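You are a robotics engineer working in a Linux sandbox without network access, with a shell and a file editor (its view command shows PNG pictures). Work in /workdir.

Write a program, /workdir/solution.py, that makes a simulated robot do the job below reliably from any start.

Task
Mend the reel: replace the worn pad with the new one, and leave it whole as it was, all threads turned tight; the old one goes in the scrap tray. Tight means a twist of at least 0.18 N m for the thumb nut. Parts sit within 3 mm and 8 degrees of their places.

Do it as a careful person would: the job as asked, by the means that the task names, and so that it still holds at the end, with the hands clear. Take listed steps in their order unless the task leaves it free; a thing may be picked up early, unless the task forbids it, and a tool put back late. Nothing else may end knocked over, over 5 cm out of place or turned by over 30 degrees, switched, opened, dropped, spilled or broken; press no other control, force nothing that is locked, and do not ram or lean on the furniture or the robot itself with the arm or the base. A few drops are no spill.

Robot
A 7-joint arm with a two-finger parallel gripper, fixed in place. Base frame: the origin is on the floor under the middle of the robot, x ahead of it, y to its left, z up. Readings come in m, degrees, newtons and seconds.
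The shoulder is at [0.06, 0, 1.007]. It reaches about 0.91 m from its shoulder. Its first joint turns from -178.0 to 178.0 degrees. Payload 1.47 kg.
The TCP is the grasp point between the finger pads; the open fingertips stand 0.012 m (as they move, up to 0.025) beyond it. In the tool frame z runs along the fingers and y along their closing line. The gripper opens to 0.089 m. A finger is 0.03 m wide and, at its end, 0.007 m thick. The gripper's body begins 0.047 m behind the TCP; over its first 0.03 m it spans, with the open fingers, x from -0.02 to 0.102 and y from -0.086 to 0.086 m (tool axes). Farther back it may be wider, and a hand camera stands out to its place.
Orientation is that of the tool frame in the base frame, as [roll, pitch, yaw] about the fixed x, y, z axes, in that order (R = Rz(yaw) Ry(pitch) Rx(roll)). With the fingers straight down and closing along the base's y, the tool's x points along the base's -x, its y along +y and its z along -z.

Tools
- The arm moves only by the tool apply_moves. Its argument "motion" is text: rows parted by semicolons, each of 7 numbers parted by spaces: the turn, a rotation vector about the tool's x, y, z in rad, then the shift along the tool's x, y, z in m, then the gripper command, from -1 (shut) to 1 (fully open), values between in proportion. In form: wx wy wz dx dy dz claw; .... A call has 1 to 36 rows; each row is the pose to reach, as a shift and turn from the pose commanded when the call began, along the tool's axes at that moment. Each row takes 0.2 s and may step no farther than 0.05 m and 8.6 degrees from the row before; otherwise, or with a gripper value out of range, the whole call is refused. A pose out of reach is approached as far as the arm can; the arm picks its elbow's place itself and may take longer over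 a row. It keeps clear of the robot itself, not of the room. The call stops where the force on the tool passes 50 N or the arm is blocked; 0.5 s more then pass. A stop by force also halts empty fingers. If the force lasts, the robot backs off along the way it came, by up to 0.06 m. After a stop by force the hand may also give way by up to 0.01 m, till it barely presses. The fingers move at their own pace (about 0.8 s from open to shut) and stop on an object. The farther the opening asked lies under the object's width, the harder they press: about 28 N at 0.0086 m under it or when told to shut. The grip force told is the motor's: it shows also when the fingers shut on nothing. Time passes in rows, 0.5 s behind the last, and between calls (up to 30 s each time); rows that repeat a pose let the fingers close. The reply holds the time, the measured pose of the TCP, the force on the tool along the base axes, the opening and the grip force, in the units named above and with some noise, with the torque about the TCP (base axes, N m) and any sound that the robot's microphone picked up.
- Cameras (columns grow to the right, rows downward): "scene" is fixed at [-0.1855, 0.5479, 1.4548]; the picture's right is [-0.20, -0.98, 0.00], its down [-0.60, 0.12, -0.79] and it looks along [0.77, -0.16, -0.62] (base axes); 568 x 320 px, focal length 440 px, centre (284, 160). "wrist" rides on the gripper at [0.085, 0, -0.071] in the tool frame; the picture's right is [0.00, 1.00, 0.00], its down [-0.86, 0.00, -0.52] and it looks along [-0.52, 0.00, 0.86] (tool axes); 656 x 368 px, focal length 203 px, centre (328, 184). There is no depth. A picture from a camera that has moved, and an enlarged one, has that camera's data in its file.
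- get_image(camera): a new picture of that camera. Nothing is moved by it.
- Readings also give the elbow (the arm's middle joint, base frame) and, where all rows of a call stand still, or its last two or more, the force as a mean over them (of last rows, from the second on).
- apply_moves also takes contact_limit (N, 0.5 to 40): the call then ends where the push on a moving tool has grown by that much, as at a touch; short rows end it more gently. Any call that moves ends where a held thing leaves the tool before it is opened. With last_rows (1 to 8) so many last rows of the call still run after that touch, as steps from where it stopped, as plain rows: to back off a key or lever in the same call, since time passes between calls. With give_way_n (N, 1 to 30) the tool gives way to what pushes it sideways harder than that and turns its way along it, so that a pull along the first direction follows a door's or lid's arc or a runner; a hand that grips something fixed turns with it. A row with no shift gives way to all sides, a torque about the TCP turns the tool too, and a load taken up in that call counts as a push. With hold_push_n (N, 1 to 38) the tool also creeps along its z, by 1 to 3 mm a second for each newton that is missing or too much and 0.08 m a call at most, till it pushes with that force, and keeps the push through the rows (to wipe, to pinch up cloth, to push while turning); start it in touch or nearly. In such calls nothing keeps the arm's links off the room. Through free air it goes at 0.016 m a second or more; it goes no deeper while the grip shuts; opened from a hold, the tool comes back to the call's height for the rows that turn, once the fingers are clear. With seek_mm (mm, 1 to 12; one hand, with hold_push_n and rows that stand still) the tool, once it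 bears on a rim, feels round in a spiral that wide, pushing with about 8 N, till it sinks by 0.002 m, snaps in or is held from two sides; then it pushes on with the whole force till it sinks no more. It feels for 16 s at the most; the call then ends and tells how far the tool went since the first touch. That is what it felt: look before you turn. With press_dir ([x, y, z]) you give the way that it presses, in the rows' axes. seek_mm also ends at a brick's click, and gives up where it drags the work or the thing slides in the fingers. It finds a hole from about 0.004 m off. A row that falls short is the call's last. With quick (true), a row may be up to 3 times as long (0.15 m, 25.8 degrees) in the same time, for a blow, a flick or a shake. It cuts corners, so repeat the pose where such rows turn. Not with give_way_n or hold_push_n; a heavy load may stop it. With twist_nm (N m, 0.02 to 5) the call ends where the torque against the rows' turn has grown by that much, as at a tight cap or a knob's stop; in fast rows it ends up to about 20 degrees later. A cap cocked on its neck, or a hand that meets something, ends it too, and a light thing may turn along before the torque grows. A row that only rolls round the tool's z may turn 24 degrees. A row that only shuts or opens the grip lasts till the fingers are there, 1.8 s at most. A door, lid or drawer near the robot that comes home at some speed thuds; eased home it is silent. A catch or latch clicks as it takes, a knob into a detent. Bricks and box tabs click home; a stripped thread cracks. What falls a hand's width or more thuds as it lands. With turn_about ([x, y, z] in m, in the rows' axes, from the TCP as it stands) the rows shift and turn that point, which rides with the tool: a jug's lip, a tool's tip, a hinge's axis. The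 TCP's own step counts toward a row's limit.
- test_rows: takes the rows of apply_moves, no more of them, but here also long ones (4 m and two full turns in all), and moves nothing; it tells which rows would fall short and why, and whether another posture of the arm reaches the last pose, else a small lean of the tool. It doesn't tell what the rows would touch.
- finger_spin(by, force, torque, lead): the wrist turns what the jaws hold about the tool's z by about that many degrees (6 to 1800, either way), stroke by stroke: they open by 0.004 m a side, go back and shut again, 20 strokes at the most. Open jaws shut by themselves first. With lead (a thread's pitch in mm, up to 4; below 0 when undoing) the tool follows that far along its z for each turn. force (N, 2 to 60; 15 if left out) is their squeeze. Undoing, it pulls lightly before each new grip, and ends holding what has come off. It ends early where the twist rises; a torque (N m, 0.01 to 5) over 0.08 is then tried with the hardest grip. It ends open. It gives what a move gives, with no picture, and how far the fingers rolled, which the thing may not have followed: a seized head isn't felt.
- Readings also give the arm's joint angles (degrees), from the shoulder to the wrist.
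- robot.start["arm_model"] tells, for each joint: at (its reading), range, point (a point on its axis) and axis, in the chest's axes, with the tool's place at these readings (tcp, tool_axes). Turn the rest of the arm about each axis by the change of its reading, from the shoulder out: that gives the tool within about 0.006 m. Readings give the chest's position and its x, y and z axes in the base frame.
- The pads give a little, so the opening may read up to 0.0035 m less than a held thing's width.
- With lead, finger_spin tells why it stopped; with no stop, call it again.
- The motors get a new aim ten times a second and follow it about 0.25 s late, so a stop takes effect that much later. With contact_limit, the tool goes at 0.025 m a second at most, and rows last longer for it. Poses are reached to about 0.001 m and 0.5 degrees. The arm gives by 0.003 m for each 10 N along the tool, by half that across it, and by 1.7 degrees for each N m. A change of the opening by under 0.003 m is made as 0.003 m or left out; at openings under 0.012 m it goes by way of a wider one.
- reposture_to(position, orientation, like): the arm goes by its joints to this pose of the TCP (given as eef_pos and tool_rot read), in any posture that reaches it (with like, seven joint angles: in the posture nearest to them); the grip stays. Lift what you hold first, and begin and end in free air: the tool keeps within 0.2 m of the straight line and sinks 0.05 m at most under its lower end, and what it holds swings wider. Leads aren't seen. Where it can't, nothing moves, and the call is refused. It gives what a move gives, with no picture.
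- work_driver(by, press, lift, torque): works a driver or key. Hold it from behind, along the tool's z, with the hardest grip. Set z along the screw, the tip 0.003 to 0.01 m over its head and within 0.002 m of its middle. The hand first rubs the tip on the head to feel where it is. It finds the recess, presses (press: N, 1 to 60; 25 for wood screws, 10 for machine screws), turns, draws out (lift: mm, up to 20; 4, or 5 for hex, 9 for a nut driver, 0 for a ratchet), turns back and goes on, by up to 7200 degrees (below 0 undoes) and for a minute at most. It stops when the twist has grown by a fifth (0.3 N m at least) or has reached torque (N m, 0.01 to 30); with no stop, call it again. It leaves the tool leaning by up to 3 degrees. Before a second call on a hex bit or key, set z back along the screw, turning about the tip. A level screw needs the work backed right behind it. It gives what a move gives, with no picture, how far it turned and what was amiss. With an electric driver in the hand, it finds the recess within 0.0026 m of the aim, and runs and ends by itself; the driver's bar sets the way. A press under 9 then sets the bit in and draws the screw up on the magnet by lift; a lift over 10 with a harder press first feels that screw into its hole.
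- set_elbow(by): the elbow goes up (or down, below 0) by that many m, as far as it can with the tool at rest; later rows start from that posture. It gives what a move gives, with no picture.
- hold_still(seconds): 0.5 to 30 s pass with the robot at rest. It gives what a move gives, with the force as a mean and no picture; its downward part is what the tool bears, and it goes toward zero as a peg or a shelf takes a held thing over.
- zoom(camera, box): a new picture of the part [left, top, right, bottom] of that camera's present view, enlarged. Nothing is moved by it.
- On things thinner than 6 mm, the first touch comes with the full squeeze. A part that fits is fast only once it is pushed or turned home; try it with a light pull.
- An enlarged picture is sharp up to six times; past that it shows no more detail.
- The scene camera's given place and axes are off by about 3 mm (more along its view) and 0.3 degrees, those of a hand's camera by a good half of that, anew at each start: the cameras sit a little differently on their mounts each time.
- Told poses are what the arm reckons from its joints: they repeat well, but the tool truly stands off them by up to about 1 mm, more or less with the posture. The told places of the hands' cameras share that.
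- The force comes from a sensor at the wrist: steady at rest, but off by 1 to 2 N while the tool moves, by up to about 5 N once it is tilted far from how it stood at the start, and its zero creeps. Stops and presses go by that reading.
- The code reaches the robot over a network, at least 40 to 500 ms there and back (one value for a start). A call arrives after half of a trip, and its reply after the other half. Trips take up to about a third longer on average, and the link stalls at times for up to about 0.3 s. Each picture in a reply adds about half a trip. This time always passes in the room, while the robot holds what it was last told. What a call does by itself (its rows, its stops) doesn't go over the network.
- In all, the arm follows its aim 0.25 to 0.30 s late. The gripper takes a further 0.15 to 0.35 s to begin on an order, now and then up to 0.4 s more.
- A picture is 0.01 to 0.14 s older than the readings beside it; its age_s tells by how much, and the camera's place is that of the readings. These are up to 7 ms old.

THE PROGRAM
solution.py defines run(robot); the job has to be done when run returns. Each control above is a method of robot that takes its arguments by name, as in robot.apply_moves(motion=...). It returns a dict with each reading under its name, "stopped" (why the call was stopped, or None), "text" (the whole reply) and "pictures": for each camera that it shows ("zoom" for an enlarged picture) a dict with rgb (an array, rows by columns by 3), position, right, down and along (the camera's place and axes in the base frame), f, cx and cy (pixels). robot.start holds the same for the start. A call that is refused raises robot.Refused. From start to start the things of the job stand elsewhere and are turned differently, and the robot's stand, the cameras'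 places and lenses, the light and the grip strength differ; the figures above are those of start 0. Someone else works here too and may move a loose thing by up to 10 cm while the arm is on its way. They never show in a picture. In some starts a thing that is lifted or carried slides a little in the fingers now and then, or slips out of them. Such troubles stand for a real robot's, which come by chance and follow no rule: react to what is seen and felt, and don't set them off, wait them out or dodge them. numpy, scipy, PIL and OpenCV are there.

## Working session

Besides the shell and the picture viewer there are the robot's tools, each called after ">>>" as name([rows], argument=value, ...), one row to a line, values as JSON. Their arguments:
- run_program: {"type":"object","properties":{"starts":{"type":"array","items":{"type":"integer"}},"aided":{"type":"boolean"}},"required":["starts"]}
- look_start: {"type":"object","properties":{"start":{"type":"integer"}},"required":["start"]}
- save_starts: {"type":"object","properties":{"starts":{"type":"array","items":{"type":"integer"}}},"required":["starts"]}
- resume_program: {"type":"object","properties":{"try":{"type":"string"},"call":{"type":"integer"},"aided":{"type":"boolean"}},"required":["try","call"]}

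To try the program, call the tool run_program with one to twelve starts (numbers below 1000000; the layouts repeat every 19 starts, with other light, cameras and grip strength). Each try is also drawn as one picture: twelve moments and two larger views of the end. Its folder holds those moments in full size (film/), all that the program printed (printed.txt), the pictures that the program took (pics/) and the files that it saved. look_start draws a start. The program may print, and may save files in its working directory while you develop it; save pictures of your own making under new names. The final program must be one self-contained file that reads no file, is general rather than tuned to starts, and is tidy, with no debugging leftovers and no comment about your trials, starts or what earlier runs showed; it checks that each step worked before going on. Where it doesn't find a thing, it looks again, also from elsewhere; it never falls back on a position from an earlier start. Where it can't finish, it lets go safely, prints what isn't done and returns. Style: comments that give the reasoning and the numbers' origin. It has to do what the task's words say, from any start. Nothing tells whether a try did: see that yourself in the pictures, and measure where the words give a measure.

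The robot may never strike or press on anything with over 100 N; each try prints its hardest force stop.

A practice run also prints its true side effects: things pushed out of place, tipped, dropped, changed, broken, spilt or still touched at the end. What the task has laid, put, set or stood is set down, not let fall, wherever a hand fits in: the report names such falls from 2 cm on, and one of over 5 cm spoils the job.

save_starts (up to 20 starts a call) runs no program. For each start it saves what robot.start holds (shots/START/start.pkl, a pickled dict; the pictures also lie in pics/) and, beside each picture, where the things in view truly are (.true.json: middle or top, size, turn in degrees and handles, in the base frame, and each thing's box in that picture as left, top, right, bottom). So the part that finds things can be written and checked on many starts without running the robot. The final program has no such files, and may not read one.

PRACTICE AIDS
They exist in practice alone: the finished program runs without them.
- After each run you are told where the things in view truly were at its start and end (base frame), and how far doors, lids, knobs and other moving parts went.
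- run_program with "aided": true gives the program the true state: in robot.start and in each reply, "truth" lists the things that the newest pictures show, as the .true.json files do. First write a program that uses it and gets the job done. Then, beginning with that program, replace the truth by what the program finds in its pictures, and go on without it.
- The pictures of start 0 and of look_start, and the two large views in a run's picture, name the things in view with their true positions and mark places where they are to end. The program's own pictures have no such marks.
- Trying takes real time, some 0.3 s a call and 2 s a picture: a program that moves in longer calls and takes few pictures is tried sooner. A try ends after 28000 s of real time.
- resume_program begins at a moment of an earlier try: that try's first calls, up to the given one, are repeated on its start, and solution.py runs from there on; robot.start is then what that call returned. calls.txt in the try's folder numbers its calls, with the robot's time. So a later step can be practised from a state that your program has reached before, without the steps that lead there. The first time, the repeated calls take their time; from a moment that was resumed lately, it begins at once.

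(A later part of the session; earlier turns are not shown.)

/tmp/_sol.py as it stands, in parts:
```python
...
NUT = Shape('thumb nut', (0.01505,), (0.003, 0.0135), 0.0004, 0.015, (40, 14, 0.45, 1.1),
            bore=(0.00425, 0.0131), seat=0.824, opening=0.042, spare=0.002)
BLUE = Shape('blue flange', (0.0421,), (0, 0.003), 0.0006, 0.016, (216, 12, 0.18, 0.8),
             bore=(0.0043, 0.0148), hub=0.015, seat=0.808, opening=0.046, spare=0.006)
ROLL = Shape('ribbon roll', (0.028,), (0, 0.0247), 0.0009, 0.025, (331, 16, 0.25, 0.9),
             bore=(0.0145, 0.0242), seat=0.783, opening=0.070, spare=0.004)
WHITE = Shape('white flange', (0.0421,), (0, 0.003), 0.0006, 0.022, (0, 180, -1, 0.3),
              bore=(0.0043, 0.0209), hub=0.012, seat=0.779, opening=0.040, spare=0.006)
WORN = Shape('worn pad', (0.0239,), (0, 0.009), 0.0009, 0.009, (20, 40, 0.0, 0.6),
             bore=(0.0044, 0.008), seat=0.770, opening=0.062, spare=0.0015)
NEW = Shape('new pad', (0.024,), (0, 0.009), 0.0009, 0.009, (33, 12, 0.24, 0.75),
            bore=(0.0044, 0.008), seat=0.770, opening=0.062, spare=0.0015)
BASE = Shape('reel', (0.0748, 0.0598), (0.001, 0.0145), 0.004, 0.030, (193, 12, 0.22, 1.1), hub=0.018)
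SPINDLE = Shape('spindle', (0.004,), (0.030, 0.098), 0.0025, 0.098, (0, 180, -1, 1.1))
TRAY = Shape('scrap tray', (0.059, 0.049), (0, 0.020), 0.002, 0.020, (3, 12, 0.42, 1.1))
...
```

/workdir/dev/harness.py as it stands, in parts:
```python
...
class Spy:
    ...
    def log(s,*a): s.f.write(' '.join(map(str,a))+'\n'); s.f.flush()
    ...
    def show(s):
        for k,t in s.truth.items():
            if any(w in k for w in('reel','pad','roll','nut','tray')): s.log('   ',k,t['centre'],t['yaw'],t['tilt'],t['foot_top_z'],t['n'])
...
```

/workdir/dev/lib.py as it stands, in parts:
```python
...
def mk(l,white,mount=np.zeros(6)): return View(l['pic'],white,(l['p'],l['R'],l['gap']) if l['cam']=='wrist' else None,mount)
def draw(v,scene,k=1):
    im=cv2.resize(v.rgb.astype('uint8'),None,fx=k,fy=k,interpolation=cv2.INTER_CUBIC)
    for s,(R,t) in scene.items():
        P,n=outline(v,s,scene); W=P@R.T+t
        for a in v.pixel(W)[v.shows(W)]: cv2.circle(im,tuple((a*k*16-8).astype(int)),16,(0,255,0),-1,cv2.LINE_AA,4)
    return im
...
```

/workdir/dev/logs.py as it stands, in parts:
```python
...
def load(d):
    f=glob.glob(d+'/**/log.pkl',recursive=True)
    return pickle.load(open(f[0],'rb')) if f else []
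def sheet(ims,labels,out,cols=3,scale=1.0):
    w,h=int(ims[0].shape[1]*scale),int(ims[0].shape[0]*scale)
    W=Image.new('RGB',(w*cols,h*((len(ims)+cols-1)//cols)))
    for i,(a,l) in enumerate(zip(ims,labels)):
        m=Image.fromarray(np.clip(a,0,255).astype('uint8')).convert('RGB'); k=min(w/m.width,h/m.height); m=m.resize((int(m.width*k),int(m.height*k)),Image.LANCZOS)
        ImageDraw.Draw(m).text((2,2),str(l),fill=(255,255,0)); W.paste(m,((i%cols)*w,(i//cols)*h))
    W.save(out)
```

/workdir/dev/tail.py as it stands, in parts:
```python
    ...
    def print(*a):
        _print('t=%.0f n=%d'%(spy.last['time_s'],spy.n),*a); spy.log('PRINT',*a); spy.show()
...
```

```bash
cd /workdir && ls runs/012_start30 | head -20 && awk '$1>=98 && $1<=135 && $1 ~ /^[0-9]+$/ {p=1} $1==136 {p=0} p' runs/012_start30/log.txt | cut -c1-260
```

```text
calls.txt
film
film.png
log.pkl
log.txt
pics
printed.txt
solution.py
98 [5s] mv9  t 189.6 [0.5261, 0.5001, 0.884] [-179.7, -0.3, -155.6] F [0.2, 0.1, -0.1] T [-0.02, 0.03, -0.01] gap 0.0397 0.1 j7 -157.4  
99 zoom 
      fit fetch>check_top>see_reel>fit_reel reel 1.00 spindle 0.99 worn 0.99 | worn pad [0.526, 0.4997, 0.7693] tilt 0.0 reel [0.526, 0.4996] yaw 120.3
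100 [3s] mv1  t 191.8 [0.5263, 0.4998, 0.8846] [179.8, -0.1, -155.6] F [0.0, 0.6, -0.3] T [-0.09, 0.01, -0.01] gap 0.0617 0.0 j7 -157.6  
101 [9s] mv23 {'contact_limit': 5} t 197.2 [0.5257, 0.4993, 0.7933] [179.8, -0.1, -155.6] F [0.3, 0.3, 0.2] T [-0.05, 0.04, -0.01] gap 0.0617 0.0 j7 -158.2  
102 [6s] mv1  t 199.3 [0.5259, 0.4994, 0.794] [179.8, 0.0, -155.6] F [0.2, 0.4, 0.2] T [-0.05, 0.04, -0.01] gap 0.0477 28.0 j7 -158.2  
103 [12s] mv21 {'contact_limit': 6} t 204.4 [0.5263, 0.5, 0.8765] [179.8, 0.0, -155.6] F [0.4, 0.6, -0.6] T [-0.1, 0.06, -0.01] gap 0.0477 27.9 j7 -157.7  
104 zoom 
      fit fetch>take>see_held worn 0.98 | worn pad [0.5262, 0.5001, 0.8516] tilt 0.3 
105 [7s] mv12  t 207.6 [0.5687, 0.4309, 0.8771] [-179.8, 0.0, 163.9] F [0.4, 0.1, 0.1] T [-0.01, 0.06, -0.01] gap 0.036 0.8 j7 -126.2 STOP in row 10: the held thing left the tool; the commanded pose is ['heard: thud']
PRINT Trying again: the worn pad slipped out of the fingers.
    reel base [0.525, 0.5, 0.789] -60.0 0 [0.74, 0.838] 105
    new pad [0.484, 0.186, 0.744] 109.0 0 [0.74, 0.749] 105
    white reel flange [0.481, 0.328, 0.751] -71.0 0 [0.74, 0.762] 105
    satin ribbon roll [0.364, 0.526, 0.752] -49.0 0 [0.74, 0.765] 105
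    blue reel flange [0.418, 0.4, 0.748] -61.0 0 [0.74, 0.756] 105
    thumb nut [0.319, 0.446, 0.747] 0.0 0 [0.74, 0.755] 105
    scrap tray [0.629, 0.328, 0.75] 155.0 0 [0.74, 0.76] 105
    worn pad [0.559, 0.446, 0.759] -71.0 0 [0.755, 0.764] 105
106 [4s] mv1  t 209.3 [0.5688, 0.4309, 0.8767] [-179.7, 0.0, 163.8] F [0.2, 0.3, -0.2] T [-0.05, 0.04, 0.0] gap 0.0477 0.0 j7 -126.1  
107 [2s] mv1  t 210.3 [0.5689, 0.4307, 0.8853] [-179.8, 0.0, 163.8] F [0.1, 0.5, -0.6] T [-0.08, 0.02, -0.01] gap 0.0477 0.0 j7 -126.0  
108 [2s] mv1  t 211.3 [0.5689, 0.4301, 0.913] [179.9, 0.1, 163.8] F [0.2, 0.5, -1.1] T [-0.09, 0.04, 0.0] gap 0.0477 0.0 j7 -125.9  
109 get_image 
      fit fetch>approach>whereabouts>candidates>recognise worn 0.55 reel 0.61 spindle 0.88 | reel [0.526, 0.4996, 0.74] tilt 0.0 reel [0.526, 0.4996] yaw 120.3
      fit fetch>approach>whereabouts>candidates>recognise worn 0.54 scrap 0.16 | worn pad [0.6983, 0.3408, 0.74] tilt 0.0 
      fit fetch>approach>whereabouts>candidates>recognise worn 0.29 reel 0.61 spindle 0.88 | reel [0.526, 0.4996, 0.74] tilt 0.0 reel [0.526, 0.4996] yaw 120.3
      fit fetch>approach>whereabouts>candidates>recognise worn 0.31 scrap 0.16 | worn pad [0.6565, 0.3613, 0.74] tilt 0.0 
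      fit fetch>approach>whereabouts>candidates>recognise worn 0.97 reel 0.51 spindle 0.88 | reel [0.526, 0.4996, 0.74] tilt 0.0 reel [0.526, 0.4996] yaw 120.3
      fit fetch>approach>whereabouts>candidates>recognise worn 0.62 scrap 0.17 | worn pad [0.6636, 0.3687, 0.7657] tilt 95.6 
      fit fetch>approach>whereabouts>candidates>recognise worn 0.55 reel 0.49 spindle 0.88 | reel [0.526, 0.4996, 0.74] tilt 0.0 reel [0.526, 0.4996] yaw 120.3
      fit fetch>approach>whereabouts>candidates>recognise worn 0.56 scrap 0.13 | worn pad [0.6798, 0.3487, 0.7549] tilt 36.6 
      fit fetch>approach>whereabouts>candidates>recognise worn 0.96 reel 0.51 spindle 0.88 | reel [0.526, 0.4996, 0.74] tilt 0.0 reel [0.526, 0.4996] yaw 120.3
      fit fetch>approach>whereabouts>candidates>recognise worn 0.59 reel 0.50 spindle 0.88 | reel [0.526, 0.4996, 0.74] tilt 0.0 reel [0.526, 0.4996] yaw 120.3
      fit fetch>approach>whereabouts>candidates>recognise worn 0.42 reel 0.48 spindle 0.88 | reel [0.526, 0.4996, 0.74] tilt 0.0 reel [0.526, 0.4996] yaw 120.3
      fit fetch>approach>whereabouts>candidates>recognise worn 0.43 reel 0.42 spindle 0.88 | reel [0.526, 0.4996, 0.74] tilt 0.0 reel [0.526, 0.4996] yaw 120.3
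110 [13s] mv16  t 218.7 [0.5642, 0.4396, 0.9] [-179.9, -5.0, 43.7] F [0.3, 0.9, -0.3] T [-0.14, 0.05, -0.02] gap 0.0477 0.0 j7 -12.8  
111 [10s] mv15  t 222.5 [0.5592, 0.4484, 0.8854] [-180.0, -9.5, -68.4] F [0.2, 0.0, -0.1] T [-0.01, 0.04, -0.01] gap 0.0477 0.0 j7 99.6  
112 zoom 
      fit fetch>approach>confirm>recognise worn 0.92 reel 0.97 | reel [0.526, 0.4996, 0.74] tilt 0.0 reel [0.526, 0.4996] yaw 120.3
113 [5s] mv4  t 225.0 [0.561, 0.4433, 0.7998] [-179.8, 12.4, -57.9] F [-0.6, 1.5, 0.5] T [-0.22, -0.08, 0.0] gap 0.0617 0.1 j7 74.4  
114 zoom 
      fit fetch>approach>confirm>recognise worn 0.85 reel 0.67 | reel [0.526, 0.4996, 0.74] tilt 0.0 reel [0.526, 0.4996] yaw 120.3
115 [3s] mv1  t 226.5 [0.5602, 0.4466, 0.8002] [179.8, 12.4, -58.2] F [-0.2, 0.5, -0.1] T [-0.08, -0.04, -0.01] gap 0.0617 0.0 j7 75.3  
116 [7s] mv7 {'contact_limit': 5} t 228.8 [0.5603, 0.4471, 0.7781] [179.9, 12.4, -58.2] F [-0.3, 0.4, 3.0] T [-0.2, -0.02, -0.01] gap 0.0617 0.3 j7 73.9  
117 [8s] mv1  t 230.3 [0.5609, 0.4469, 0.7817] [-179.8, 12.2, -58.2] F [0.0, 0.6, 0.5] T [-0.11, 0.0, 0.0] gap 0.0468 27.2 j7 74.1 STOP in row 1: the force on the tool passed its limit at 50 N (the  ['stops so far: 1, the hardest at 50 N']
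118 [11s] mv4 {'contact_limit': 6} t 232.5 [0.5608, 0.4473, 0.7961] [180.0, 12.2, -58.2] F [0.0, 1.1, -0.3] T [-0.17, 0.01, 0.01] gap 0.0468 27.9 j7 74.8  ['stops so far: 1, the hardest at 50 N']
119 zoom 
      fit fetch>take>see_held worn 0.86 | worn pad [0.5577, 0.4528, 0.7674] tilt 6.6 
120 [22s] mv17  t 237.4 [0.3792, 0.3013, 0.8189] [179.9, 18.4, -106.1] F [-0.1, 1.0, -0.5] T [-0.12, -0.02, -0.02] gap 0.0468 27.6 j7 111.3  ['stops so far: 1, the hardest at 50 N']
121 zoom 
      fit park>carry>see_held worn 0.88 | worn pad [0.3826, 0.3109, 0.7909] tilt 0.1 
122 [5s] mv1  t 239.0 [0.3789, 0.2999, 0.7884] [179.9, 18.5, -106.1] F [0.2, 1.3, -0.5] T [-0.17, 0.03, -0.01] gap 0.0468 28.1 j7 96.9  ['stops so far: 1, the hardest at 50 N']
123 [10s] mv7 {'contact_limit': 3} t 241.2 [0.3782, 0.2999, 0.7678] [179.9, 18.5, -106.1] F [0.1, 0.6, -0.5] T [-0.07, 0.01, -0.01] gap 0.0465 26.9 j7 89.6 STOP in row 7: the force on the tool changed by as much as was aske ['stops so far: 1, the hardest at 50
124 zoom 
      fit park>set_down>see_held worn 0.87 | worn pad [0.3819, 0.3115, 0.7387] tilt 2.9 
125 [6s] mv1  t 243.4 [0.3783, 0.3, 0.768] [179.9, 18.5, -106.1] F [0.0, 0.7, -0.3] T [-0.1, -0.01, -0.02] gap 0.0617 0.1 j7 89.6  ['stops so far: 1, the hardest at 50 N']
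126 [4s] mv3  t 245.1 [0.3789, 0.2995, 0.8858] [180.0, 18.5, -106.2] F [-0.2, 1.0, -0.4] T [-0.14, -0.02, -0.03] gap 0.0617 0.1 j7 143.5  ['stops so far: 1, the hardest at 50 N']
127 zoom 
      fit park>set_down>confirm>recognise worn 0.99 | worn pad [0.3787, 0.3005, 0.7399] tilt 0.0 
PRINT Trying again: the worn pad sat badly in the fingers.
    reel base [0.525, 0.5, 0.789] -60.0 0 [0.74, 0.838] 127
    new pad [0.484, 0.186, 0.744] 109.0 0 [0.74, 0.749] 127
    white reel flange [0.481, 0.328, 0.751] -71.0 0 [0.74, 0.762] 127
    satin ribbon roll [0.364, 0.526, 0.752] -49.0 0 [0.74, 0.765] 127
    blue reel flange [0.418, 0.4, 0.748] -61.0 0 [0.74, 0.756] 127
    thumb nut [0.319, 0.446, 0.747] 0.0 0 [0.74, 0.755] 127
    scrap tray [0.629, 0.328, 0.75] 155.0 0 [0.74, 0.76] 127
    worn pad [0.378, 0.302, 0.744] -121.0 0 [0.74, 0.749] 127
128 [4s] mv1  t 247.0 [0.3789, 0.2996, 0.8856] [179.9, 18.5, -106.1] F [0.0, 1.0, -0.3] T [-0.14, 0.0, -0.02] gap 0.0735 0.1 j7 143.3  ['stops so far: 1, the hardest at 50 N']
129 [12s] mv21  t 252.2 [0.3789, 0.2997, 0.8847] [180.0, 8.7, 50.1] F [0.2, 0.3, 0.1] T [-0.05, 0.05, -0.01] gap 0.0735 0.0 j7 -13.4  ['stops so far: 1, the hardest at 50 N']
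130 [11s] mv20  t 257.0 [0.3784, 0.3004, 0.8849] [-179.9, -0.1, -161.6] F [-0.1, -0.1, -0.4] T [0.0, -0.03, 0.0] gap 0.0735 0.0 j7 -155.3  ['stops so far: 1, the hardest at 50 N']
131 zoom 
      fit fetch>approach>confirm>recognise worn 0.97 | worn pad [0.3786, 0.301, 0.74] tilt 0.0 
132 [5s] mv4  t 259.3 [0.3785, 0.3005, 0.7838] [-179.9, -0.2, -161.8] F [0.1, 0.0, 0.0] T [-0.01, 0.03, -0.01] gap 0.0617 0.0 j7 -168.0  ['stops so far: 1, the hardest at 50 N']
133 zoom 
      fit fetch>approach>confirm>recognise worn 0.99 | worn pad [0.3784, 0.3009, 0.7398] tilt 0.0 
134 [5s] mv5 {'contact_limit': 5} t 261.6 [0.3782, 0.3014, 0.7648] [-179.9, -0.1, -161.8] F [0.2, 0.3, -0.1] T [-0.06, 0.03, -0.01] gap 0.0617 0.0 j7 -171.4  ['stops so far: 1, the hardest at 50 N']
135 [6s] mv1  t 263.6 [0.3781, 0.3014, 0.765] [-180.0, -0.1, -161.8] F [0.3, 0.1, 0.0] T [-0.03, 0.05, -0.01] gap 0.0468 27.6 j7 -171.4  ['stops so far: 1, the hardest at 50 N']
```

View /workdir/runs/012_start30/film.png

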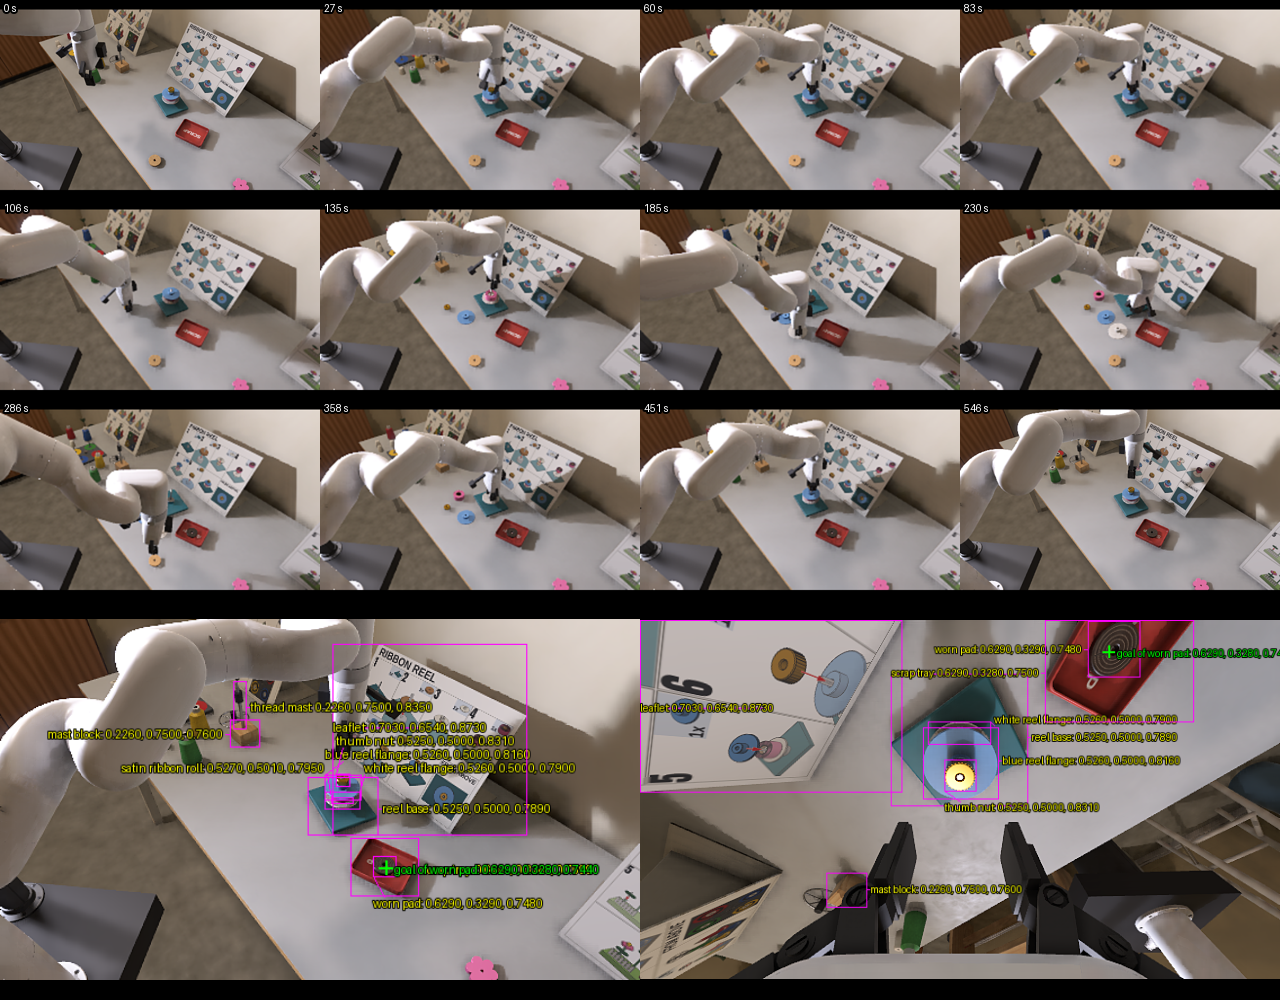

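```bash
cd /workdir && seg(){ awk -v a=$2 -v b=$3 '$1 ~ /^[0-9]+$/ {p=($1>=a && $1<=b)} p' runs/012_start$1/log.txt | cut -c1-230; }; seg 33 100 135; echo ------; seg 38 88 104
```

```text
100 [7s] mv1  t 173.1 [0.2295, 0.4722, 0.7938] [180.0, 0.0, -132.0] F [0.2, -0.4, 0.0] T [0.07, -0.01, 0.0] gap 0.0464 26.7 j7 -140.9  
101 [20s] mv21 {'contact_limit': 6} t 178.0 [0.2296, 0.4721, 0.8766] [-180.0, 0.1, -132.1] F [0.2, -0.3, 0.0] T [0.05, 0.04, -0.01] gap 0.0464 26.8 j7 -147.3  
102 zoom 
      fit fetch>take>see_held worn 0.99 | worn pad [0.2291, 0.4716, 0.8526] tilt 0.2 
103 [16s] mv18  t 182.5 [0.4832, 0.3033, 0.812] [179.9, 0.3, 110.7] F [-0.3, -0.5, 0.0] T [0.08, -0.04, 0.0] gap 0.0464 26.8 j7 -69.6  
104 zoom 
      fit scrap>carry>see_held worn 1.00 | worn pad [0.4831, 0.3038, 0.7878] tilt 0.2 
105 zoom 
      fit scrap>confirm>recognise scrap 0.73 worn 0.97 | scrap tray [0.4824, 0.3024, 0.74] tilt 0.0 
106 [3s] mv1  t 183.7 [0.4826, 0.3019, 0.7885] [179.9, 0.4, 110.8] F [0.0, -0.5, 0.0] T [0.08, 0.0, 0.01] gap 0.0464 26.7 j7 -69.1  
107 [7s] mv7 {'contact_limit': 3} t 185.8 [0.4829, 0.3014, 0.7676] [179.9, 0.3, 110.8] F [-0.1, -0.5, 0.6] T [0.06, 0.02, 0.01] gap 0.0464 27.5 j7 -68.4 STOP in row 7: the force on the tool changed by as much as was aske 
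108 zoom 
      fit scrap>set_down>see_held worn 0.99 | worn pad [0.483, 0.3017, 0.7436] tilt 0.4 
109 [3s] mv1  t 187.2 [0.483, 0.3014, 0.7675] [179.9, 0.3, 110.8] F [0.1, -0.3, 0.0] T [0.04, 0.01, 0.0] gap 0.0616 0.0 j7 -68.4  
110 [3s] mv3  t 188.6 [0.4827, 0.3018, 0.8849] [179.9, 0.3, 110.8] F [0.0, -0.4, 0.1] T [0.07, -0.02, 0.0] gap 0.0616 0.0 j7 -71.5  
111 zoom 
      fit scrap>set_down>confirm>recognise worn 0.60 scrap 0.43 | worn pad [0.4832, 0.2998, 0.744] tilt 0.0 
PRINT Trying again: the worn pad does not lie where it was put.
    reel base [0.23, 0.472, 0.789] -57.0 0 [0.74, 0.838] 111
    new pad [0.335, 0.373, 0.744] 117.0 0 [0.74, 0.749] 111
    white reel flange [0.105, 0.58, 0.751] -45.0 0 [0.74, 0.762] 111
    satin ribbon roll [0.338, 0.265, 0.752] -86.0 0 [0.74, 0.765] 111
    blue reel flange [0.257, 0.318, 0.748] -72.0 0 [0.74, 0.756] 111
    thumb nut [0.186, 0.606, 0.747] -79.0 0 [0.74, 0.755] 111
    scrap tray [0.483, 0.303, 0.75] -6.0 0 [0.74, 0.76] 111
    worn pad [0.483, 0.302, 0.748] -174.0 0 [0.744, 0.753] 111
112 [2s] mv1  t 190.1 [0.4825, 0.3016, 0.885] [179.9, 0.4, 110.8] F [0.1, -0.3, -0.2] T [0.06, 0.02, 0.0] gap 0.0736 0.0 j7 -71.5  
113 [3s] mv3  t 191.4 [0.4836, 0.3019, 0.8851] [-180.0, 0.3, 95.5] F [0.0, -0.5, 0.0] T [0.08, 0.0, 0.0] gap 0.0736 0.1 j7 -56.7  
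114 zoom 
      fit fetch>approach>confirm>recognise worn 0.96 scrap 0.65 | worn pad [0.4828, 0.3018, 0.744] tilt 0.0 
115 [3s] mv4  t 193.2 [0.4826, 0.3016, 0.7875] [-179.8, 0.0, 95.6] F [-0.1, -0.2, 0.0] T [0.03, -0.02, 0.01] gap 0.0616 0.0 j7 -54.7  
116 zoom 
      fit fetch>approach>confirm>recognise worn 0.57 scrap 0.77 | worn pad [0.4859, 0.2998, 0.744] tilt 0.0 
117 [3s] mv4  t 194.8 [0.4824, 0.302, 0.9152] [-179.9, -0.1, 95.6] F [0.1, -0.6, 0.3] T [0.09, 0.01, 0.0] gap 0.0616 0.1 j7 -57.5  
118 get_image 
      fit fetch>approach>whereabouts>candidates>recognise worn 0.75 scrap 1.00 | worn pad [0.4821, 0.3008, 0.74] tilt 0.0 
      fit fetch>approach>whereabouts>candidates>recognise worn 0.59 ribbon 0.74 | worn pad [0.3549, 0.2587, 0.74] tilt 0.0 
      fit fetch>approach>whereabouts>candidates>recognise worn 0.31 new 0.24 | worn pad [0.3427, 0.3709, 0.74] tilt 0.0 
      fit fetch>approach>whereabouts>candidates>recognise worn 0.39 | worn pad [0.5671, 0.2673, 0.74] tilt 0.0 
119 [2s] mv2  t 196.4 [0.4821, 0.3015, 0.885] [-179.8, -0.1, 105.3] F [0.1, -0.4, -0.1] T [0.06, 0.01, 0.01] gap 0.0616 0.0 j7 -66.5  
120 zoom 
      fit fetch>approach>confirm>recognise worn 0.79 scrap 0.74 | worn pad [0.4831, 0.2999, 0.74] tilt 0.0 
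121 [3s] mv4  t 198.2 [0.4832, 0.2995, 0.7842] [-179.8, 0.1, 90.4] F [0.1, -0.3, 0.0] T [0.05, 0.01, 0.01] gap 0.0616 0.1 j7 -49.6  
122 zoom 
      fit fetch>approach>confirm>recognise worn 0.76 scrap 0.82 | worn pad [0.4831, 0.2982, 0.7401] tilt 0.0 
123 [2s] mv1  t 199.2 [0.4831, 0.2986, 0.7844] [-179.9, 0.1, 90.5] F [0.0, -0.4, -0.1] T [0.06, -0.01, 0.02] gap 0.0616 0.0 j7 -49.8  
124 [3s] mv5 {'contact_limit': 5} t 200.9 [0.4836, 0.298, 0.7641] [-179.9, 0.1, 90.0] F [0.0, -0.5, 0.0] T [0.07, 0.01, 0.01] gap 0.0616 0.1 j7 -48.8  
125 [5s] mv1  t 202.7 [0.4842, 0.2986, 0.7668] [179.9, -0.1, 90.0] F [0.6, 0.3, 3.0] T [0.03, 0.07, -0.01] gap 0.0475 26.6 j7 -49.0  
126 [5s] mv4 {'contact_limit': 6} t 204.1 [0.483, 0.2976, 0.7794] [179.9, -0.1, 90.0] F [0.0, -0.5, -0.4] T [0.07, 0.01, 0.01] gap 0.0475 26.6 j7 -49.3  
127 zoom 
      fit fetch>take>see_held worn 0.99 | worn pad [0.4831, 0.3003, 0.7553] tilt 0.3 
128 [6s] mv4  t 205.9 [0.4831, 0.2993, 0.8116] [-179.9, -0.3, 110.3] F [-0.1, -0.5, -0.1] T [0.08, -0.01, 0.01] gap 0.0475 26.8 j7 -69.1  
129 zoom 
      fit scrap>carry>see_held worn 1.00 | worn pad [0.4819, 0.3028, 0.788] tilt 0.5 
130 zoom 
      fit scrap>confirm>recognise scrap 0.98 worn 0.99 | scrap tray [0.489, 0.3035, 0.7401] tilt 0.0 
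131 [4s] mv1  t 207.2 [0.4902, 0.3007, 0.7873] [179.9, -0.4, 110.7] F [-0.1, -0.4, -0.4] T [0.06, -0.01, 0.01] gap 0.0475 27.0 j7 -70.0  
132 [8s] mv7 {'contact_limit': 3} t 209.4 [0.4911, 0.3005, 0.7671] [179.9, -0.5, 110.7] F [0.2, -0.2, 0.2] T [0.03, 0.01, 0.01] gap 0.0475 26.9 j7 -69.4 STOP in row 7: the force on the tool changed by as much as was aske 
133 zoom 
      fit scrap>set_down>see_held worn 0.98 | worn pad [0.4899, 0.3042, 0.7437] tilt 0.7 
134 [4s] mv1  t 210.8 [0.491, 0.3005, 0.7671] [179.9, -0.5, 110.7] F [0.0, -0.3, 0.0] T [0.04, 0.0, 0.01] gap 0.0616 0.0 j7 -69.4  
135 [4s] mv3  t 212.2 [0.4901, 0.3006, 0.8849] [179.9, -0.5, 110.8] F [0.0, -0.4, -0.2] T [0.06, 0.0, 0.01] gap 0.0616 0.0 j7 -72.4  
------
88 zoom 
      fit fetch>check_top>see_reel>fit_reel reel 1.00 spindle 1.00 white 1.00 | white flange [0.4431, 0.561, 0.7786] tilt 0.0 reel [0.4432, 0.561] yaw 99.4
89 [4s] mv1  t 176.3 [0.4432, 0.5615, 0.8856] [-179.8, -0.2, -146.7] F [0.0, -0.1, -0.3] T [0.02, -0.01, 0.0] gap 0.0396 0.1 j7 -154.9  
90 [12s] mv19 {'contact_limit': 5} t 181.0 [0.4435, 0.5615, 0.8096] [-179.7, -0.2, -146.7] F [-0.1, 0.0, 0.0] T [-0.01, -0.02, 0.0] gap 0.0396 0.1 j7 -154.2  
91 [7s] mv1  t 182.6 [0.4435, 0.5614, 0.8096] [179.8, 0.0, -146.7] F [0.0, 0.0, 0.1] T [0.0, 0.0, 0.0] gap 0.0224 27.9 j7 -154.4  
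92 [16s] mv19 {'contact_limit': 6} t 185.3 [0.4433, 0.561, 0.8357] [179.8, -0.1, -146.7] F [0.2, -0.1, -1.0] T [-0.05, -0.01, 0.01] gap 0.008 28.2 j7 -154.4 STOP in row 8: the held thing left the tool; the commanded pose is  
PRINT Trying again: the white flange slipped out of the fingers.
    reel base [0.443, 0.561, 0.789] -80.0 0 [0.74, 0.838] 92
    new pad [0.553, 0.438, 0.744] 175.0 0 [0.74, 0.749] 92
    white reel flange [0.443, 0.561, 0.79] -79.0 0 [0.779, 0.801] 92
    blue reel flange [0.444, 0.401, 0.748] -91.0 0 [0.74, 0.756] 92
    thumb nut [0.309, 0.517, 0.747] -73.0 0 [0.74, 0.755] 92
    scrap tray [0.602, 0.305, 0.75] -30.0 0 [0.74, 0.76] 92
    satin ribbon roll [0.246, 0.58, 0.752] -66.0 0 [0.74, 0.765] 87
93 [8s] mv1  t 186.9 [0.4432, 0.561, 0.8357] [179.8, -0.1, -146.7] F [-0.2, 0.1, -0.1] T [-0.02, -0.03, 0.0] gap 0.0416 0.0 j7 -154.4  
94 [4s] mv2  t 188.2 [0.4434, 0.5609, 0.8857] [179.8, 0.0, -146.7] F [-0.1, -0.1, 0.0] T [0.02, -0.02, 0.01] gap 0.0416 0.0 j7 -154.5  
95 [4s] mv1  t 190.0 [0.4433, 0.5605, 0.9139] [179.8, -0.1, -146.7] F [-0.1, 0.1, -0.2] T [-0.01, -0.02, 0.01] gap 0.0416 0.0 j7 -154.6  
96 get_image 
      fit fetch>approach>whereabouts>candidates>recognise white 0.25 reel 0.97 spindle 0.74 worn 0.12 | worn pad [0.4432, 0.561, 0.77] tilt 0.0 reel [0.4432, 0.561] yaw 99.4
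      fit fetch>approach>whereabouts>candidates>recognise white 0.17 thumb 0.20 | white flange [0.3447, 0.5306, 0.74] tilt 0.0 
      fit fetch>approach>whereabouts>candidates>recognise white 0.15 | white flange [0.5954, 0.499, 0.74] tilt 0.0 
      fit fetch>approach>whereabouts>candidates>recognise white 0.65 reel 1.00 spindle 0.84 | worn pad [0.4432, 0.561, 0.77] tilt 0.0 reel [0.4432, 0.561] yaw 99.4
      fit fetch>approach>whereabouts>candidates>recognise white 0.36 | white flange [0.5632, 0.6177, 0.7648] tilt 34.0 
      fit fetch>approach>whereabouts>candidates>recognise white 0.26 reel 0.97 spindle 0.82 worn 0.09 | worn pad [0.4432, 0.561, 0.77] tilt 0.0 reel [0.4432, 0.561] yaw 99.4
      fit fetch>approach>whereabouts>candidates>recognise white 0.57 reel 0.99 spindle 0.84 worn 0.12 | worn pad [0.4432, 0.561, 0.77] tilt 0.0 reel [0.4432, 0.561] yaw 99.4
      fit fetch>approach>whereabouts>candidates>recognise white 1.00 reel 0.99 spindle 0.83 | worn pad [0.4432, 0.561, 0.77] tilt 0.0 reel [0.4432, 0.561] yaw 99.4
      fit fetch>approach>whereabouts>candidates>recognise white 0.34 reel 0.97 spindle 0.74 worn 0.12 | worn pad [0.4432, 0.561, 0.77] tilt 0.0 reel [0.4432, 0.561] yaw 99.4
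      fit fetch>approach>whereabouts>candidates>recognise white 0.39 reel 0.97 spindle 0.74 worn 0.12 | worn pad [0.4432, 0.561, 0.77] tilt 0.0 reel [0.4432, 0.561] yaw 99.4
      fit fetch>approach>whereabouts>candidates>recognise white 1.00 reel 0.99 spindle 0.83 | worn pad [0.4432, 0.561, 0.77] tilt 0.0 reel [0.4432, 0.561] yaw 99.4
97 [19s] mv7  t 199.0 [0.4424, 0.5614, 0.8847] [-179.8, 0.3, 165.8] F [-0.2, 0.0, -0.3] T [-0.01, -0.03, 0.0] gap 0.0416 0.1 j7 -108.9  
98 zoom 
      fit fetch>approach>confirm>recognise white 0.99 reel 0.73 spindle 0.98 | worn pad [0.4432, 0.561, 0.77] tilt 0.0 reel [0.4432, 0.561] yaw 99.4
99 [6s] mv7  t 201.9 [0.4432, 0.5616, 0.872] [-179.8, 0.0, -149.5] F [0.1, 0.0, -0.3] T [0.0, 0.01, 0.0] gap 0.0388 0.0 j7 -151.4  
100 zoom 
      fit fetch>approach>confirm>recognise white 1.00 reel 1.00 spindle 0.94 | worn pad [0.4432, 0.561, 0.77] tilt 0.0 reel [0.4432, 0.561] yaw 99.4
101 [10s] mv16 {'contact_limit': 5} t 206.5 [0.443, 0.5614, 0.8095] [-179.8, 0.0, -149.5] F [-0.1, -0.1, -0.3] T [0.01, -0.02, 0.01] gap 0.0388 0.1 j7 -150.8  
102 [11s] mv1  t 208.9 [0.4427, 0.5612, 0.8098] [-179.8, 0.0, -149.5] F [0.0, -0.2, -0.1] T [0.03, -0.01, 0.01] gap 0.0224 27.9 j7 -150.8  
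103 [21s] mv19 {'contact_limit': 6} t 213.6 [0.443, 0.5616, 0.8834] [-179.8, 0.0, -149.4] F [0.2, -0.3, -0.9] T [0.04, 0.03, 0.01] gap 0.0224 27.9 j7 -151.1  
104 zoom 
      fit fetch>take>see_held white 0.99 | white flange [0.4433, 0.5621, 0.8536] tilt 0.5 
```

```bash
cd /workdir && cat /tmp/v.py /tmp/t10.py dev/logs.py dev/lib.py dev/ed.py mk.sh
```

```text
import sys,re; sys.path.insert(0,'dev')
from logs import *
import glob
S=[]
for d in sys.argv[1].split(','):
  for dd in sorted(glob.glob('runs/'+d)):
    L=load(dd); S+=[(dd[-3:],l) for l in L if re.fullmatch(sys.argv[2],l['tag'])]
cols=int(sys.argv[3]) if len(sys.argv)>3 else 3
sheet([l['pic']['rgb'] for d,l in S],[f"{d} {l['n']} {l['tag']} gap {l['gap']}" for d,l in S],'m1.png',cols,3/cols)
print(len(S))
import sys; sys.path.insert(0,'dev')
from logs import *
L=[l for l in load(sys.argv[1]) if int(sys.argv[2])<=l['n']<=int(sys.argv[3])]
sheet([l['pic']['rgb'] for l in L],[l['n'] for l in L],'m1.png',3,0.7)
import pickle,glob,numpy as np
from PIL import Image, ImageDraw
def load(d):
    f=glob.glob(d+'/**/log.pkl',recursive=True)
    return pickle.load(open(f[0],'rb')) if f else []
def sheet(ims,labels,out,cols=3,scale=1.0):
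    w,h=int(ims[0].shape[1]*scale),int(ims[0].shape[0]*scale)
    W=Image.new('RGB',(w*cols,h*((len(ims)+cols-1)//cols)))
    for i,(a,l) in enumerate(zip(ims,labels)):
        m=Image.fromarray(np.clip(a,0,255).astype('uint8')).convert('RGB'); k=min(w/m.width,h/m.height); m=m.resize((int(m.width*k),int(m.height*k)),Image.LANCZOS)
        ImageDraw.Draw(m).text((2,2),str(l),fill=(255,255,0)); W.paste(m,((i%cols)*w,(i//cols)*h))
    W.save(out)
import sys,glob,time,re; sys.path.insert(0,'/workdir/dev')
from logs import *
import os
_src=''.join(open(f).read() for f in sorted(glob.glob('/workdir/src/p*.py')))
open('/tmp/_sol.py','w').write(_src); sys.path.insert(0,'/tmp')
from _sol import *
TRUE={NUT:'thumb nut',BLUE:'blue reel flange',ROLL:'satin ribbon roll',WHITE:'white reel flange',NEW:'new pad',WORN:'worn pad',BASE:'reel base',TRAY:'scrap tray'}
KEY=dict(nut=NUT,blue=BLUE,roll=ROLL,white=WHITE,new=NEW,worn=WORN)
def mk(l,white,mount=np.zeros(6)): return View(l['pic'],white,(l['p'],l['R'],l['gap']) if l['cam']=='wrist' else None,mount)
def draw(v,scene,k=1):
    im=cv2.resize(v.rgb.astype('uint8'),None,fx=k,fy=k,interpolation=cv2.INTER_CUBIC)
    for s,(R,t) in scene.items():
        P,n=outline(v,s,scene); W=P@R.T+t
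        for a in v.pixel(W)[v.shows(W)]: cv2.circle(im,tuple((a*k*16-8).astype(int)),16,(0,255,0),-1,cv2.LINE_AA,4)
    return im
def reel_scene(pose,stack,x):
    axes=turn_by(UP*x[2])@pose[0]; foot=pose[1]+at(x,0)
    scene={BASE:(axes,foot),SPINDLE:(axes,foot)}
    for i,p in enumerate(stack): scene[p]=(LEVEL,at(foot[:2]+x[3+2*i:5+2*i],p.seat))
    return scene
def play(stack): return [v for p in stack for v in [0.001 if p is ROLL else 0.0001 if p is NUT else 0.0003]*2]
import glob
def sub(a,b):
    hits=[f for f in sorted(glob.glob('/workdir/src/p*.py')) if a in open(f).read()]
    assert len(hits)==1 and open(hits[0]).read().count(a)==1,(hits,a)
    s=open(hits[0]).read(); open(hits[0],'w').write(s.replace(a,b))
def between(a,z,b):
    hits=[f for f in sorted(glob.glob('/workdir/src/p*.py')) if a in open(f).read()]
    assert len(hits)==1 and open(hits[0]).read().count(a)==1,(hits,a)
    s=open(hits[0]).read(); i=s.index(a); j=s.index(z,i+len(a)) if z else len(s); open(hits[0],'w').write(s[:i]+b+s[j:])
#!/bin/bash
# mk.sh dev [hook] | final
cd /workdir
if [ "$1" = final ]; then cat src/p*.py > solution.py; else cat src/p*.py dev/harness.py dev/tail.py $2 > solution.py; fi
python -c "import ast;ast.parse(open('solution.py').read())" && wc -l solution.py
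```

```bash
cd /workdir && cat > dev/show.py <<'E'
# show.py <run dir> <n,n,..> [scale] : pictures with the fitted outlines of the first fit
import sys; sys.path.insert(0,'/workdir/dev')
from lib import *
L=load(sys.argv[1]); ns=[int(v) for v in sys.argv[2].split(',')]
SH={s.name:s for s in (NUT,BLUE,ROLL,WHITE,WORN,NEW,BASE,SPINDLE,TRAY)}
ims=[];lab=[]
for l in L:
    if l['n'] in ns and l['cam']=='wrist':
        v=mk(l,np.full(3,200.),l.get('mount',np.zeros(6)))
        f=max(l['fits'],key=lambda f:list(f.values())[0][1]) if l.get('fits') else {}
        ims.append(draw(v,{SH[k]:p for k,(p,m) in f.items()})); lab.append('%d %s'%(l['n'],' '.join('%s %.2f'%(k[:4],m) for k,(p,m) in f.items())))
sheet(ims,lab,'m1.png',int(sys.argv[4]) if len(sys.argv)>4 else 2,float(sys.argv[3]) if len(sys.argv)>3 else 1)
E
python dev/show.py runs/012_start33 105,111,114,116,120,122
```

```text
(no output)
```

View /workdir/m1.png

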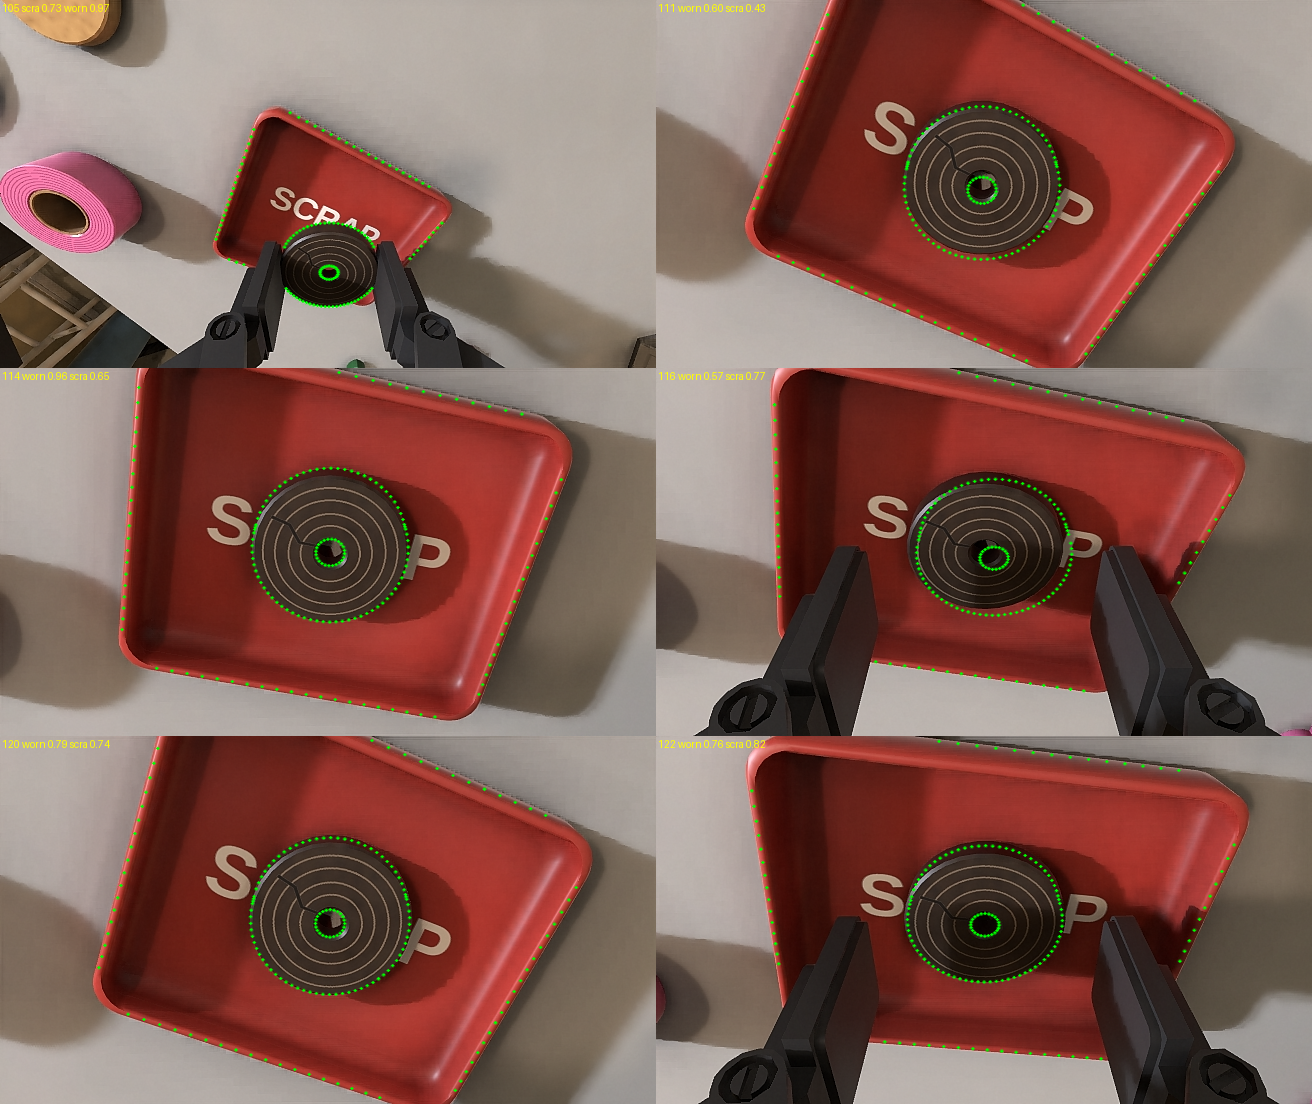

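```bash
cd /workdir && cat > dev/stat.py <<'E'
import sys,glob,re,collections,numpy as np
D=collections.defaultdict(list)
for f in sorted(sum((glob.glob('runs/%s/log.txt'%g) for g in sys.argv[1].split(',')),[])):
    n=0
    for l in open(f):
        if l[0].isdigit(): n=int(l.split()[0])
        m=re.match(r'\s+fit (\S+) (.*?)\s*\| (\S+)',l)
        if m and 'candidates' not in m[1]:
            w=m[2].split(); met=dict(zip(w[::2],map(float,w[1::2])))
            tag=re.sub(r'>(recognise|see_reel>fit_reel|fit_reel)$','',m[1])+('*' if 'see_reel' in m[1] else '')
            if 'fit_reel' in m[1]:
                D[tag,'reel'].append((met.get('reel',0),f.split('/')[1][9:],n))
                if 'check_top' in tag: D[tag,m[3]].append((met.get(m[3],0),f.split('/')[1][9:],n))
                if 'centre' in tag: D[tag,'spindle'].append((met.get('spindle',0),f.split('/')[1][9:],n))
            else: D[tag,w[0] if w else '-'].append((float(w[1]) if w else 0,f.split('/')[1][9:],n))
for k in sorted(D):
    v=sorted(D[k]); print('%-55s %-8s n=%3d med %.2f  low %s'%(k[0][-55:],k[1],len(v),v[len(v)//2][0],' '.join('%.2f(%s:%d)'%e for e in v[:3] if e[0]<0.9)))
E
python dev/stat.py '012_*'
```

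```text
fetch>approach>confirm                                  blue     n= 24 med 0.98  low 
fetch>approach>confirm                                  new      n= 24 med 0.97  low 
fetch>approach>confirm                                  ribbon   n= 24 med 1.00  low 
fetch>approach>confirm                                  white    n= 28 med 0.97  low 0.17(35:131) 0.89(24:133) 0.89(26:134)
fetch>approach>confirm                                  worn     n=  8 med 0.92  low 0.57(33:116) 0.76(33:122) 0.79(33:120)
fetch>check_top*                                        blue     n= 12 med 1.00  low 
fetch>check_top*                                        reel     n= 48 med 1.00  low 0.89(28:53)
fetch>check_top*                                        ribbon   n= 12 med 0.99  low 
fetch>check_top*                                        white    n= 12 med 1.00  low 
fetch>check_top*                                        worn     n= 12 med 0.97  low 
fetch>take>see_held                                     blue     n= 24 med 1.00  low 
fetch>take>see_held                                     new      n= 12 med 0.99  low 
fetch>take>see_held                                     ribbon   n= 24 med 0.99  low 
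fetch>take>see_held                                     white    n= 24 med 0.99  low 
fetch>take>see_held                                     worn     n= 15 med 0.99  low 0.86(30:119)
fetch>unscrew>reach_nut>check_top*                      reel     n= 85 med 1.00  low 
fetch>unscrew>reach_nut>check_top*                      thumb    n= 85 med 0.99  low 
fetch>unscrew>take>see_held                             thumb    n= 12 med 0.96  low 
park>carry>see_held                                     blue     n= 12 med 1.00  low 
park>carry>see_held                                     ribbon   n= 12 med 1.00  low 
park>carry>see_held                                     thumb    n= 12 med 0.97  low 
park>carry>see_held                                     white    n= 12 med 0.97  low 
park>carry>see_held                                     worn     n=  1 med 0.88  low 0.88(30:121)
park>set_down>confirm                                   blue     n= 12 med 0.97  low 0.86(26:67)
park>set_down>confirm                                   ribbon   n= 12 med 1.00  low 
park>set_down>confirm                                   thumb    n= 12 med 0.98  low 0.84(21:52)
park>set_down>confirm                                   white    n= 12 med 0.99  low 
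park>set_down>confirm                                   worn     n=  1 med 0.99  low 
park>set_down>see_held                                  blue     n= 12 med 1.00  low 
park>set_down>see_held                                  ribbon   n= 12 med 0.99  low 
park>set_down>see_held                                  thumb    n= 12 med 0.97  low 
park>set_down>see_held                                  white    n= 12 med 0.96  low 
park>set_down>see_held                                  worn     n=  1 med 0.87  low 0.87(30:124)
prepare>calibrate                                       reel     n= 12 med 1.00  low 
prepare>find_reel                                       reel     n= 12 med 1.00  low 0.79(33:2) 0.86(23:2)
put_on>centre*                                          reel     n= 50 med 1.00  low 
put_on>centre*                                          spindle  n= 50 med 0.00  low 0.00(21:149) 0.00(21:171) 0.00(21:190)
put_on>centre>see_held                                  blue     n= 12 med 1.00  low 
put_on>centre>see_held                                  new      n= 13 med 0.99  low 
put_on>centre>see_held                                  ribbon   n= 12 med 0.99  low 
put_on>centre>see_held                                  white    n= 13 med 0.97  low 
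put_on>check_top*                                       blue     n= 12 med 1.00  low 
put_on>check_top*                                       new      n= 12 med 1.00  low 
put_on>check_top*                                       reel     n= 48 med 1.00  low 
put_on>check_top*                                       ribbon   n= 12 med 0.98  low 
put_on>check_top*                                       white    n= 12 med 1.00  low 
put_on>lower_to>see_held                                blue     n=  8 med 0.93  low 
put_on>lower_to>see_held                                new      n=  8 med 0.96  low 0.89(23:133) 0.89(23:139)
put_on>lower_to>see_held                                ribbon   n=  3 med 0.97  low 
put_on>lower_to>see_held                                white    n= 14 med 0.99  low 
scrap>carry>see_held                                    worn     n= 14 med 0.99  low 
scrap>confirm                                           scrap    n= 14 med 0.87  low 0.38(21:108) 0.73(33:105) 0.76(21:113)
scrap>set_down>confirm                                  worn     n= 13 med 0.88  low 0.60(33:111) 0.66(27:111) 0.76(30:146)
scrap>set_down>see_held                                 worn     n= 13 med 0.99  low 
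tighten>check_top*                                      reel     n= 12 med 1.00  low 
tighten>check_top*                                      thumb    n= 12 med 0.98  low 
tighten>fetch>approach>confirm                          thumb    n= 26 med 0.98  low 
tighten>fetch>take>see_held                             thumb    n= 12 med 0.97  low 
tighten>put_on>centre*                                  reel     n= 12 med 1.00  low 
tighten>put_on>centre*                                  spindle  n= 12 med 0.27  low 0.17(26:191) 0.17(29:203) 0.17(33:222)
tighten>put_on>centre>see_held                          thumb    n= 12 med 0.96  low 
tighten>put_on>reach_nut>check_top*                     reel     n= 12 med 1.00  low 0.88(28:201)
tighten>put_on>reach_nut>check_top*                     thumb    n= 12 med 0.98  low 
tighten>run_down>reach_nut>check_top*                   reel     n= 72 med 1.00  low 0.86(28:219) 0.88(28:215) 0.88(28:222)
tighten>run_down>reach_nut>check_top*                   thumb    n= 72 med 0.98  low 
```

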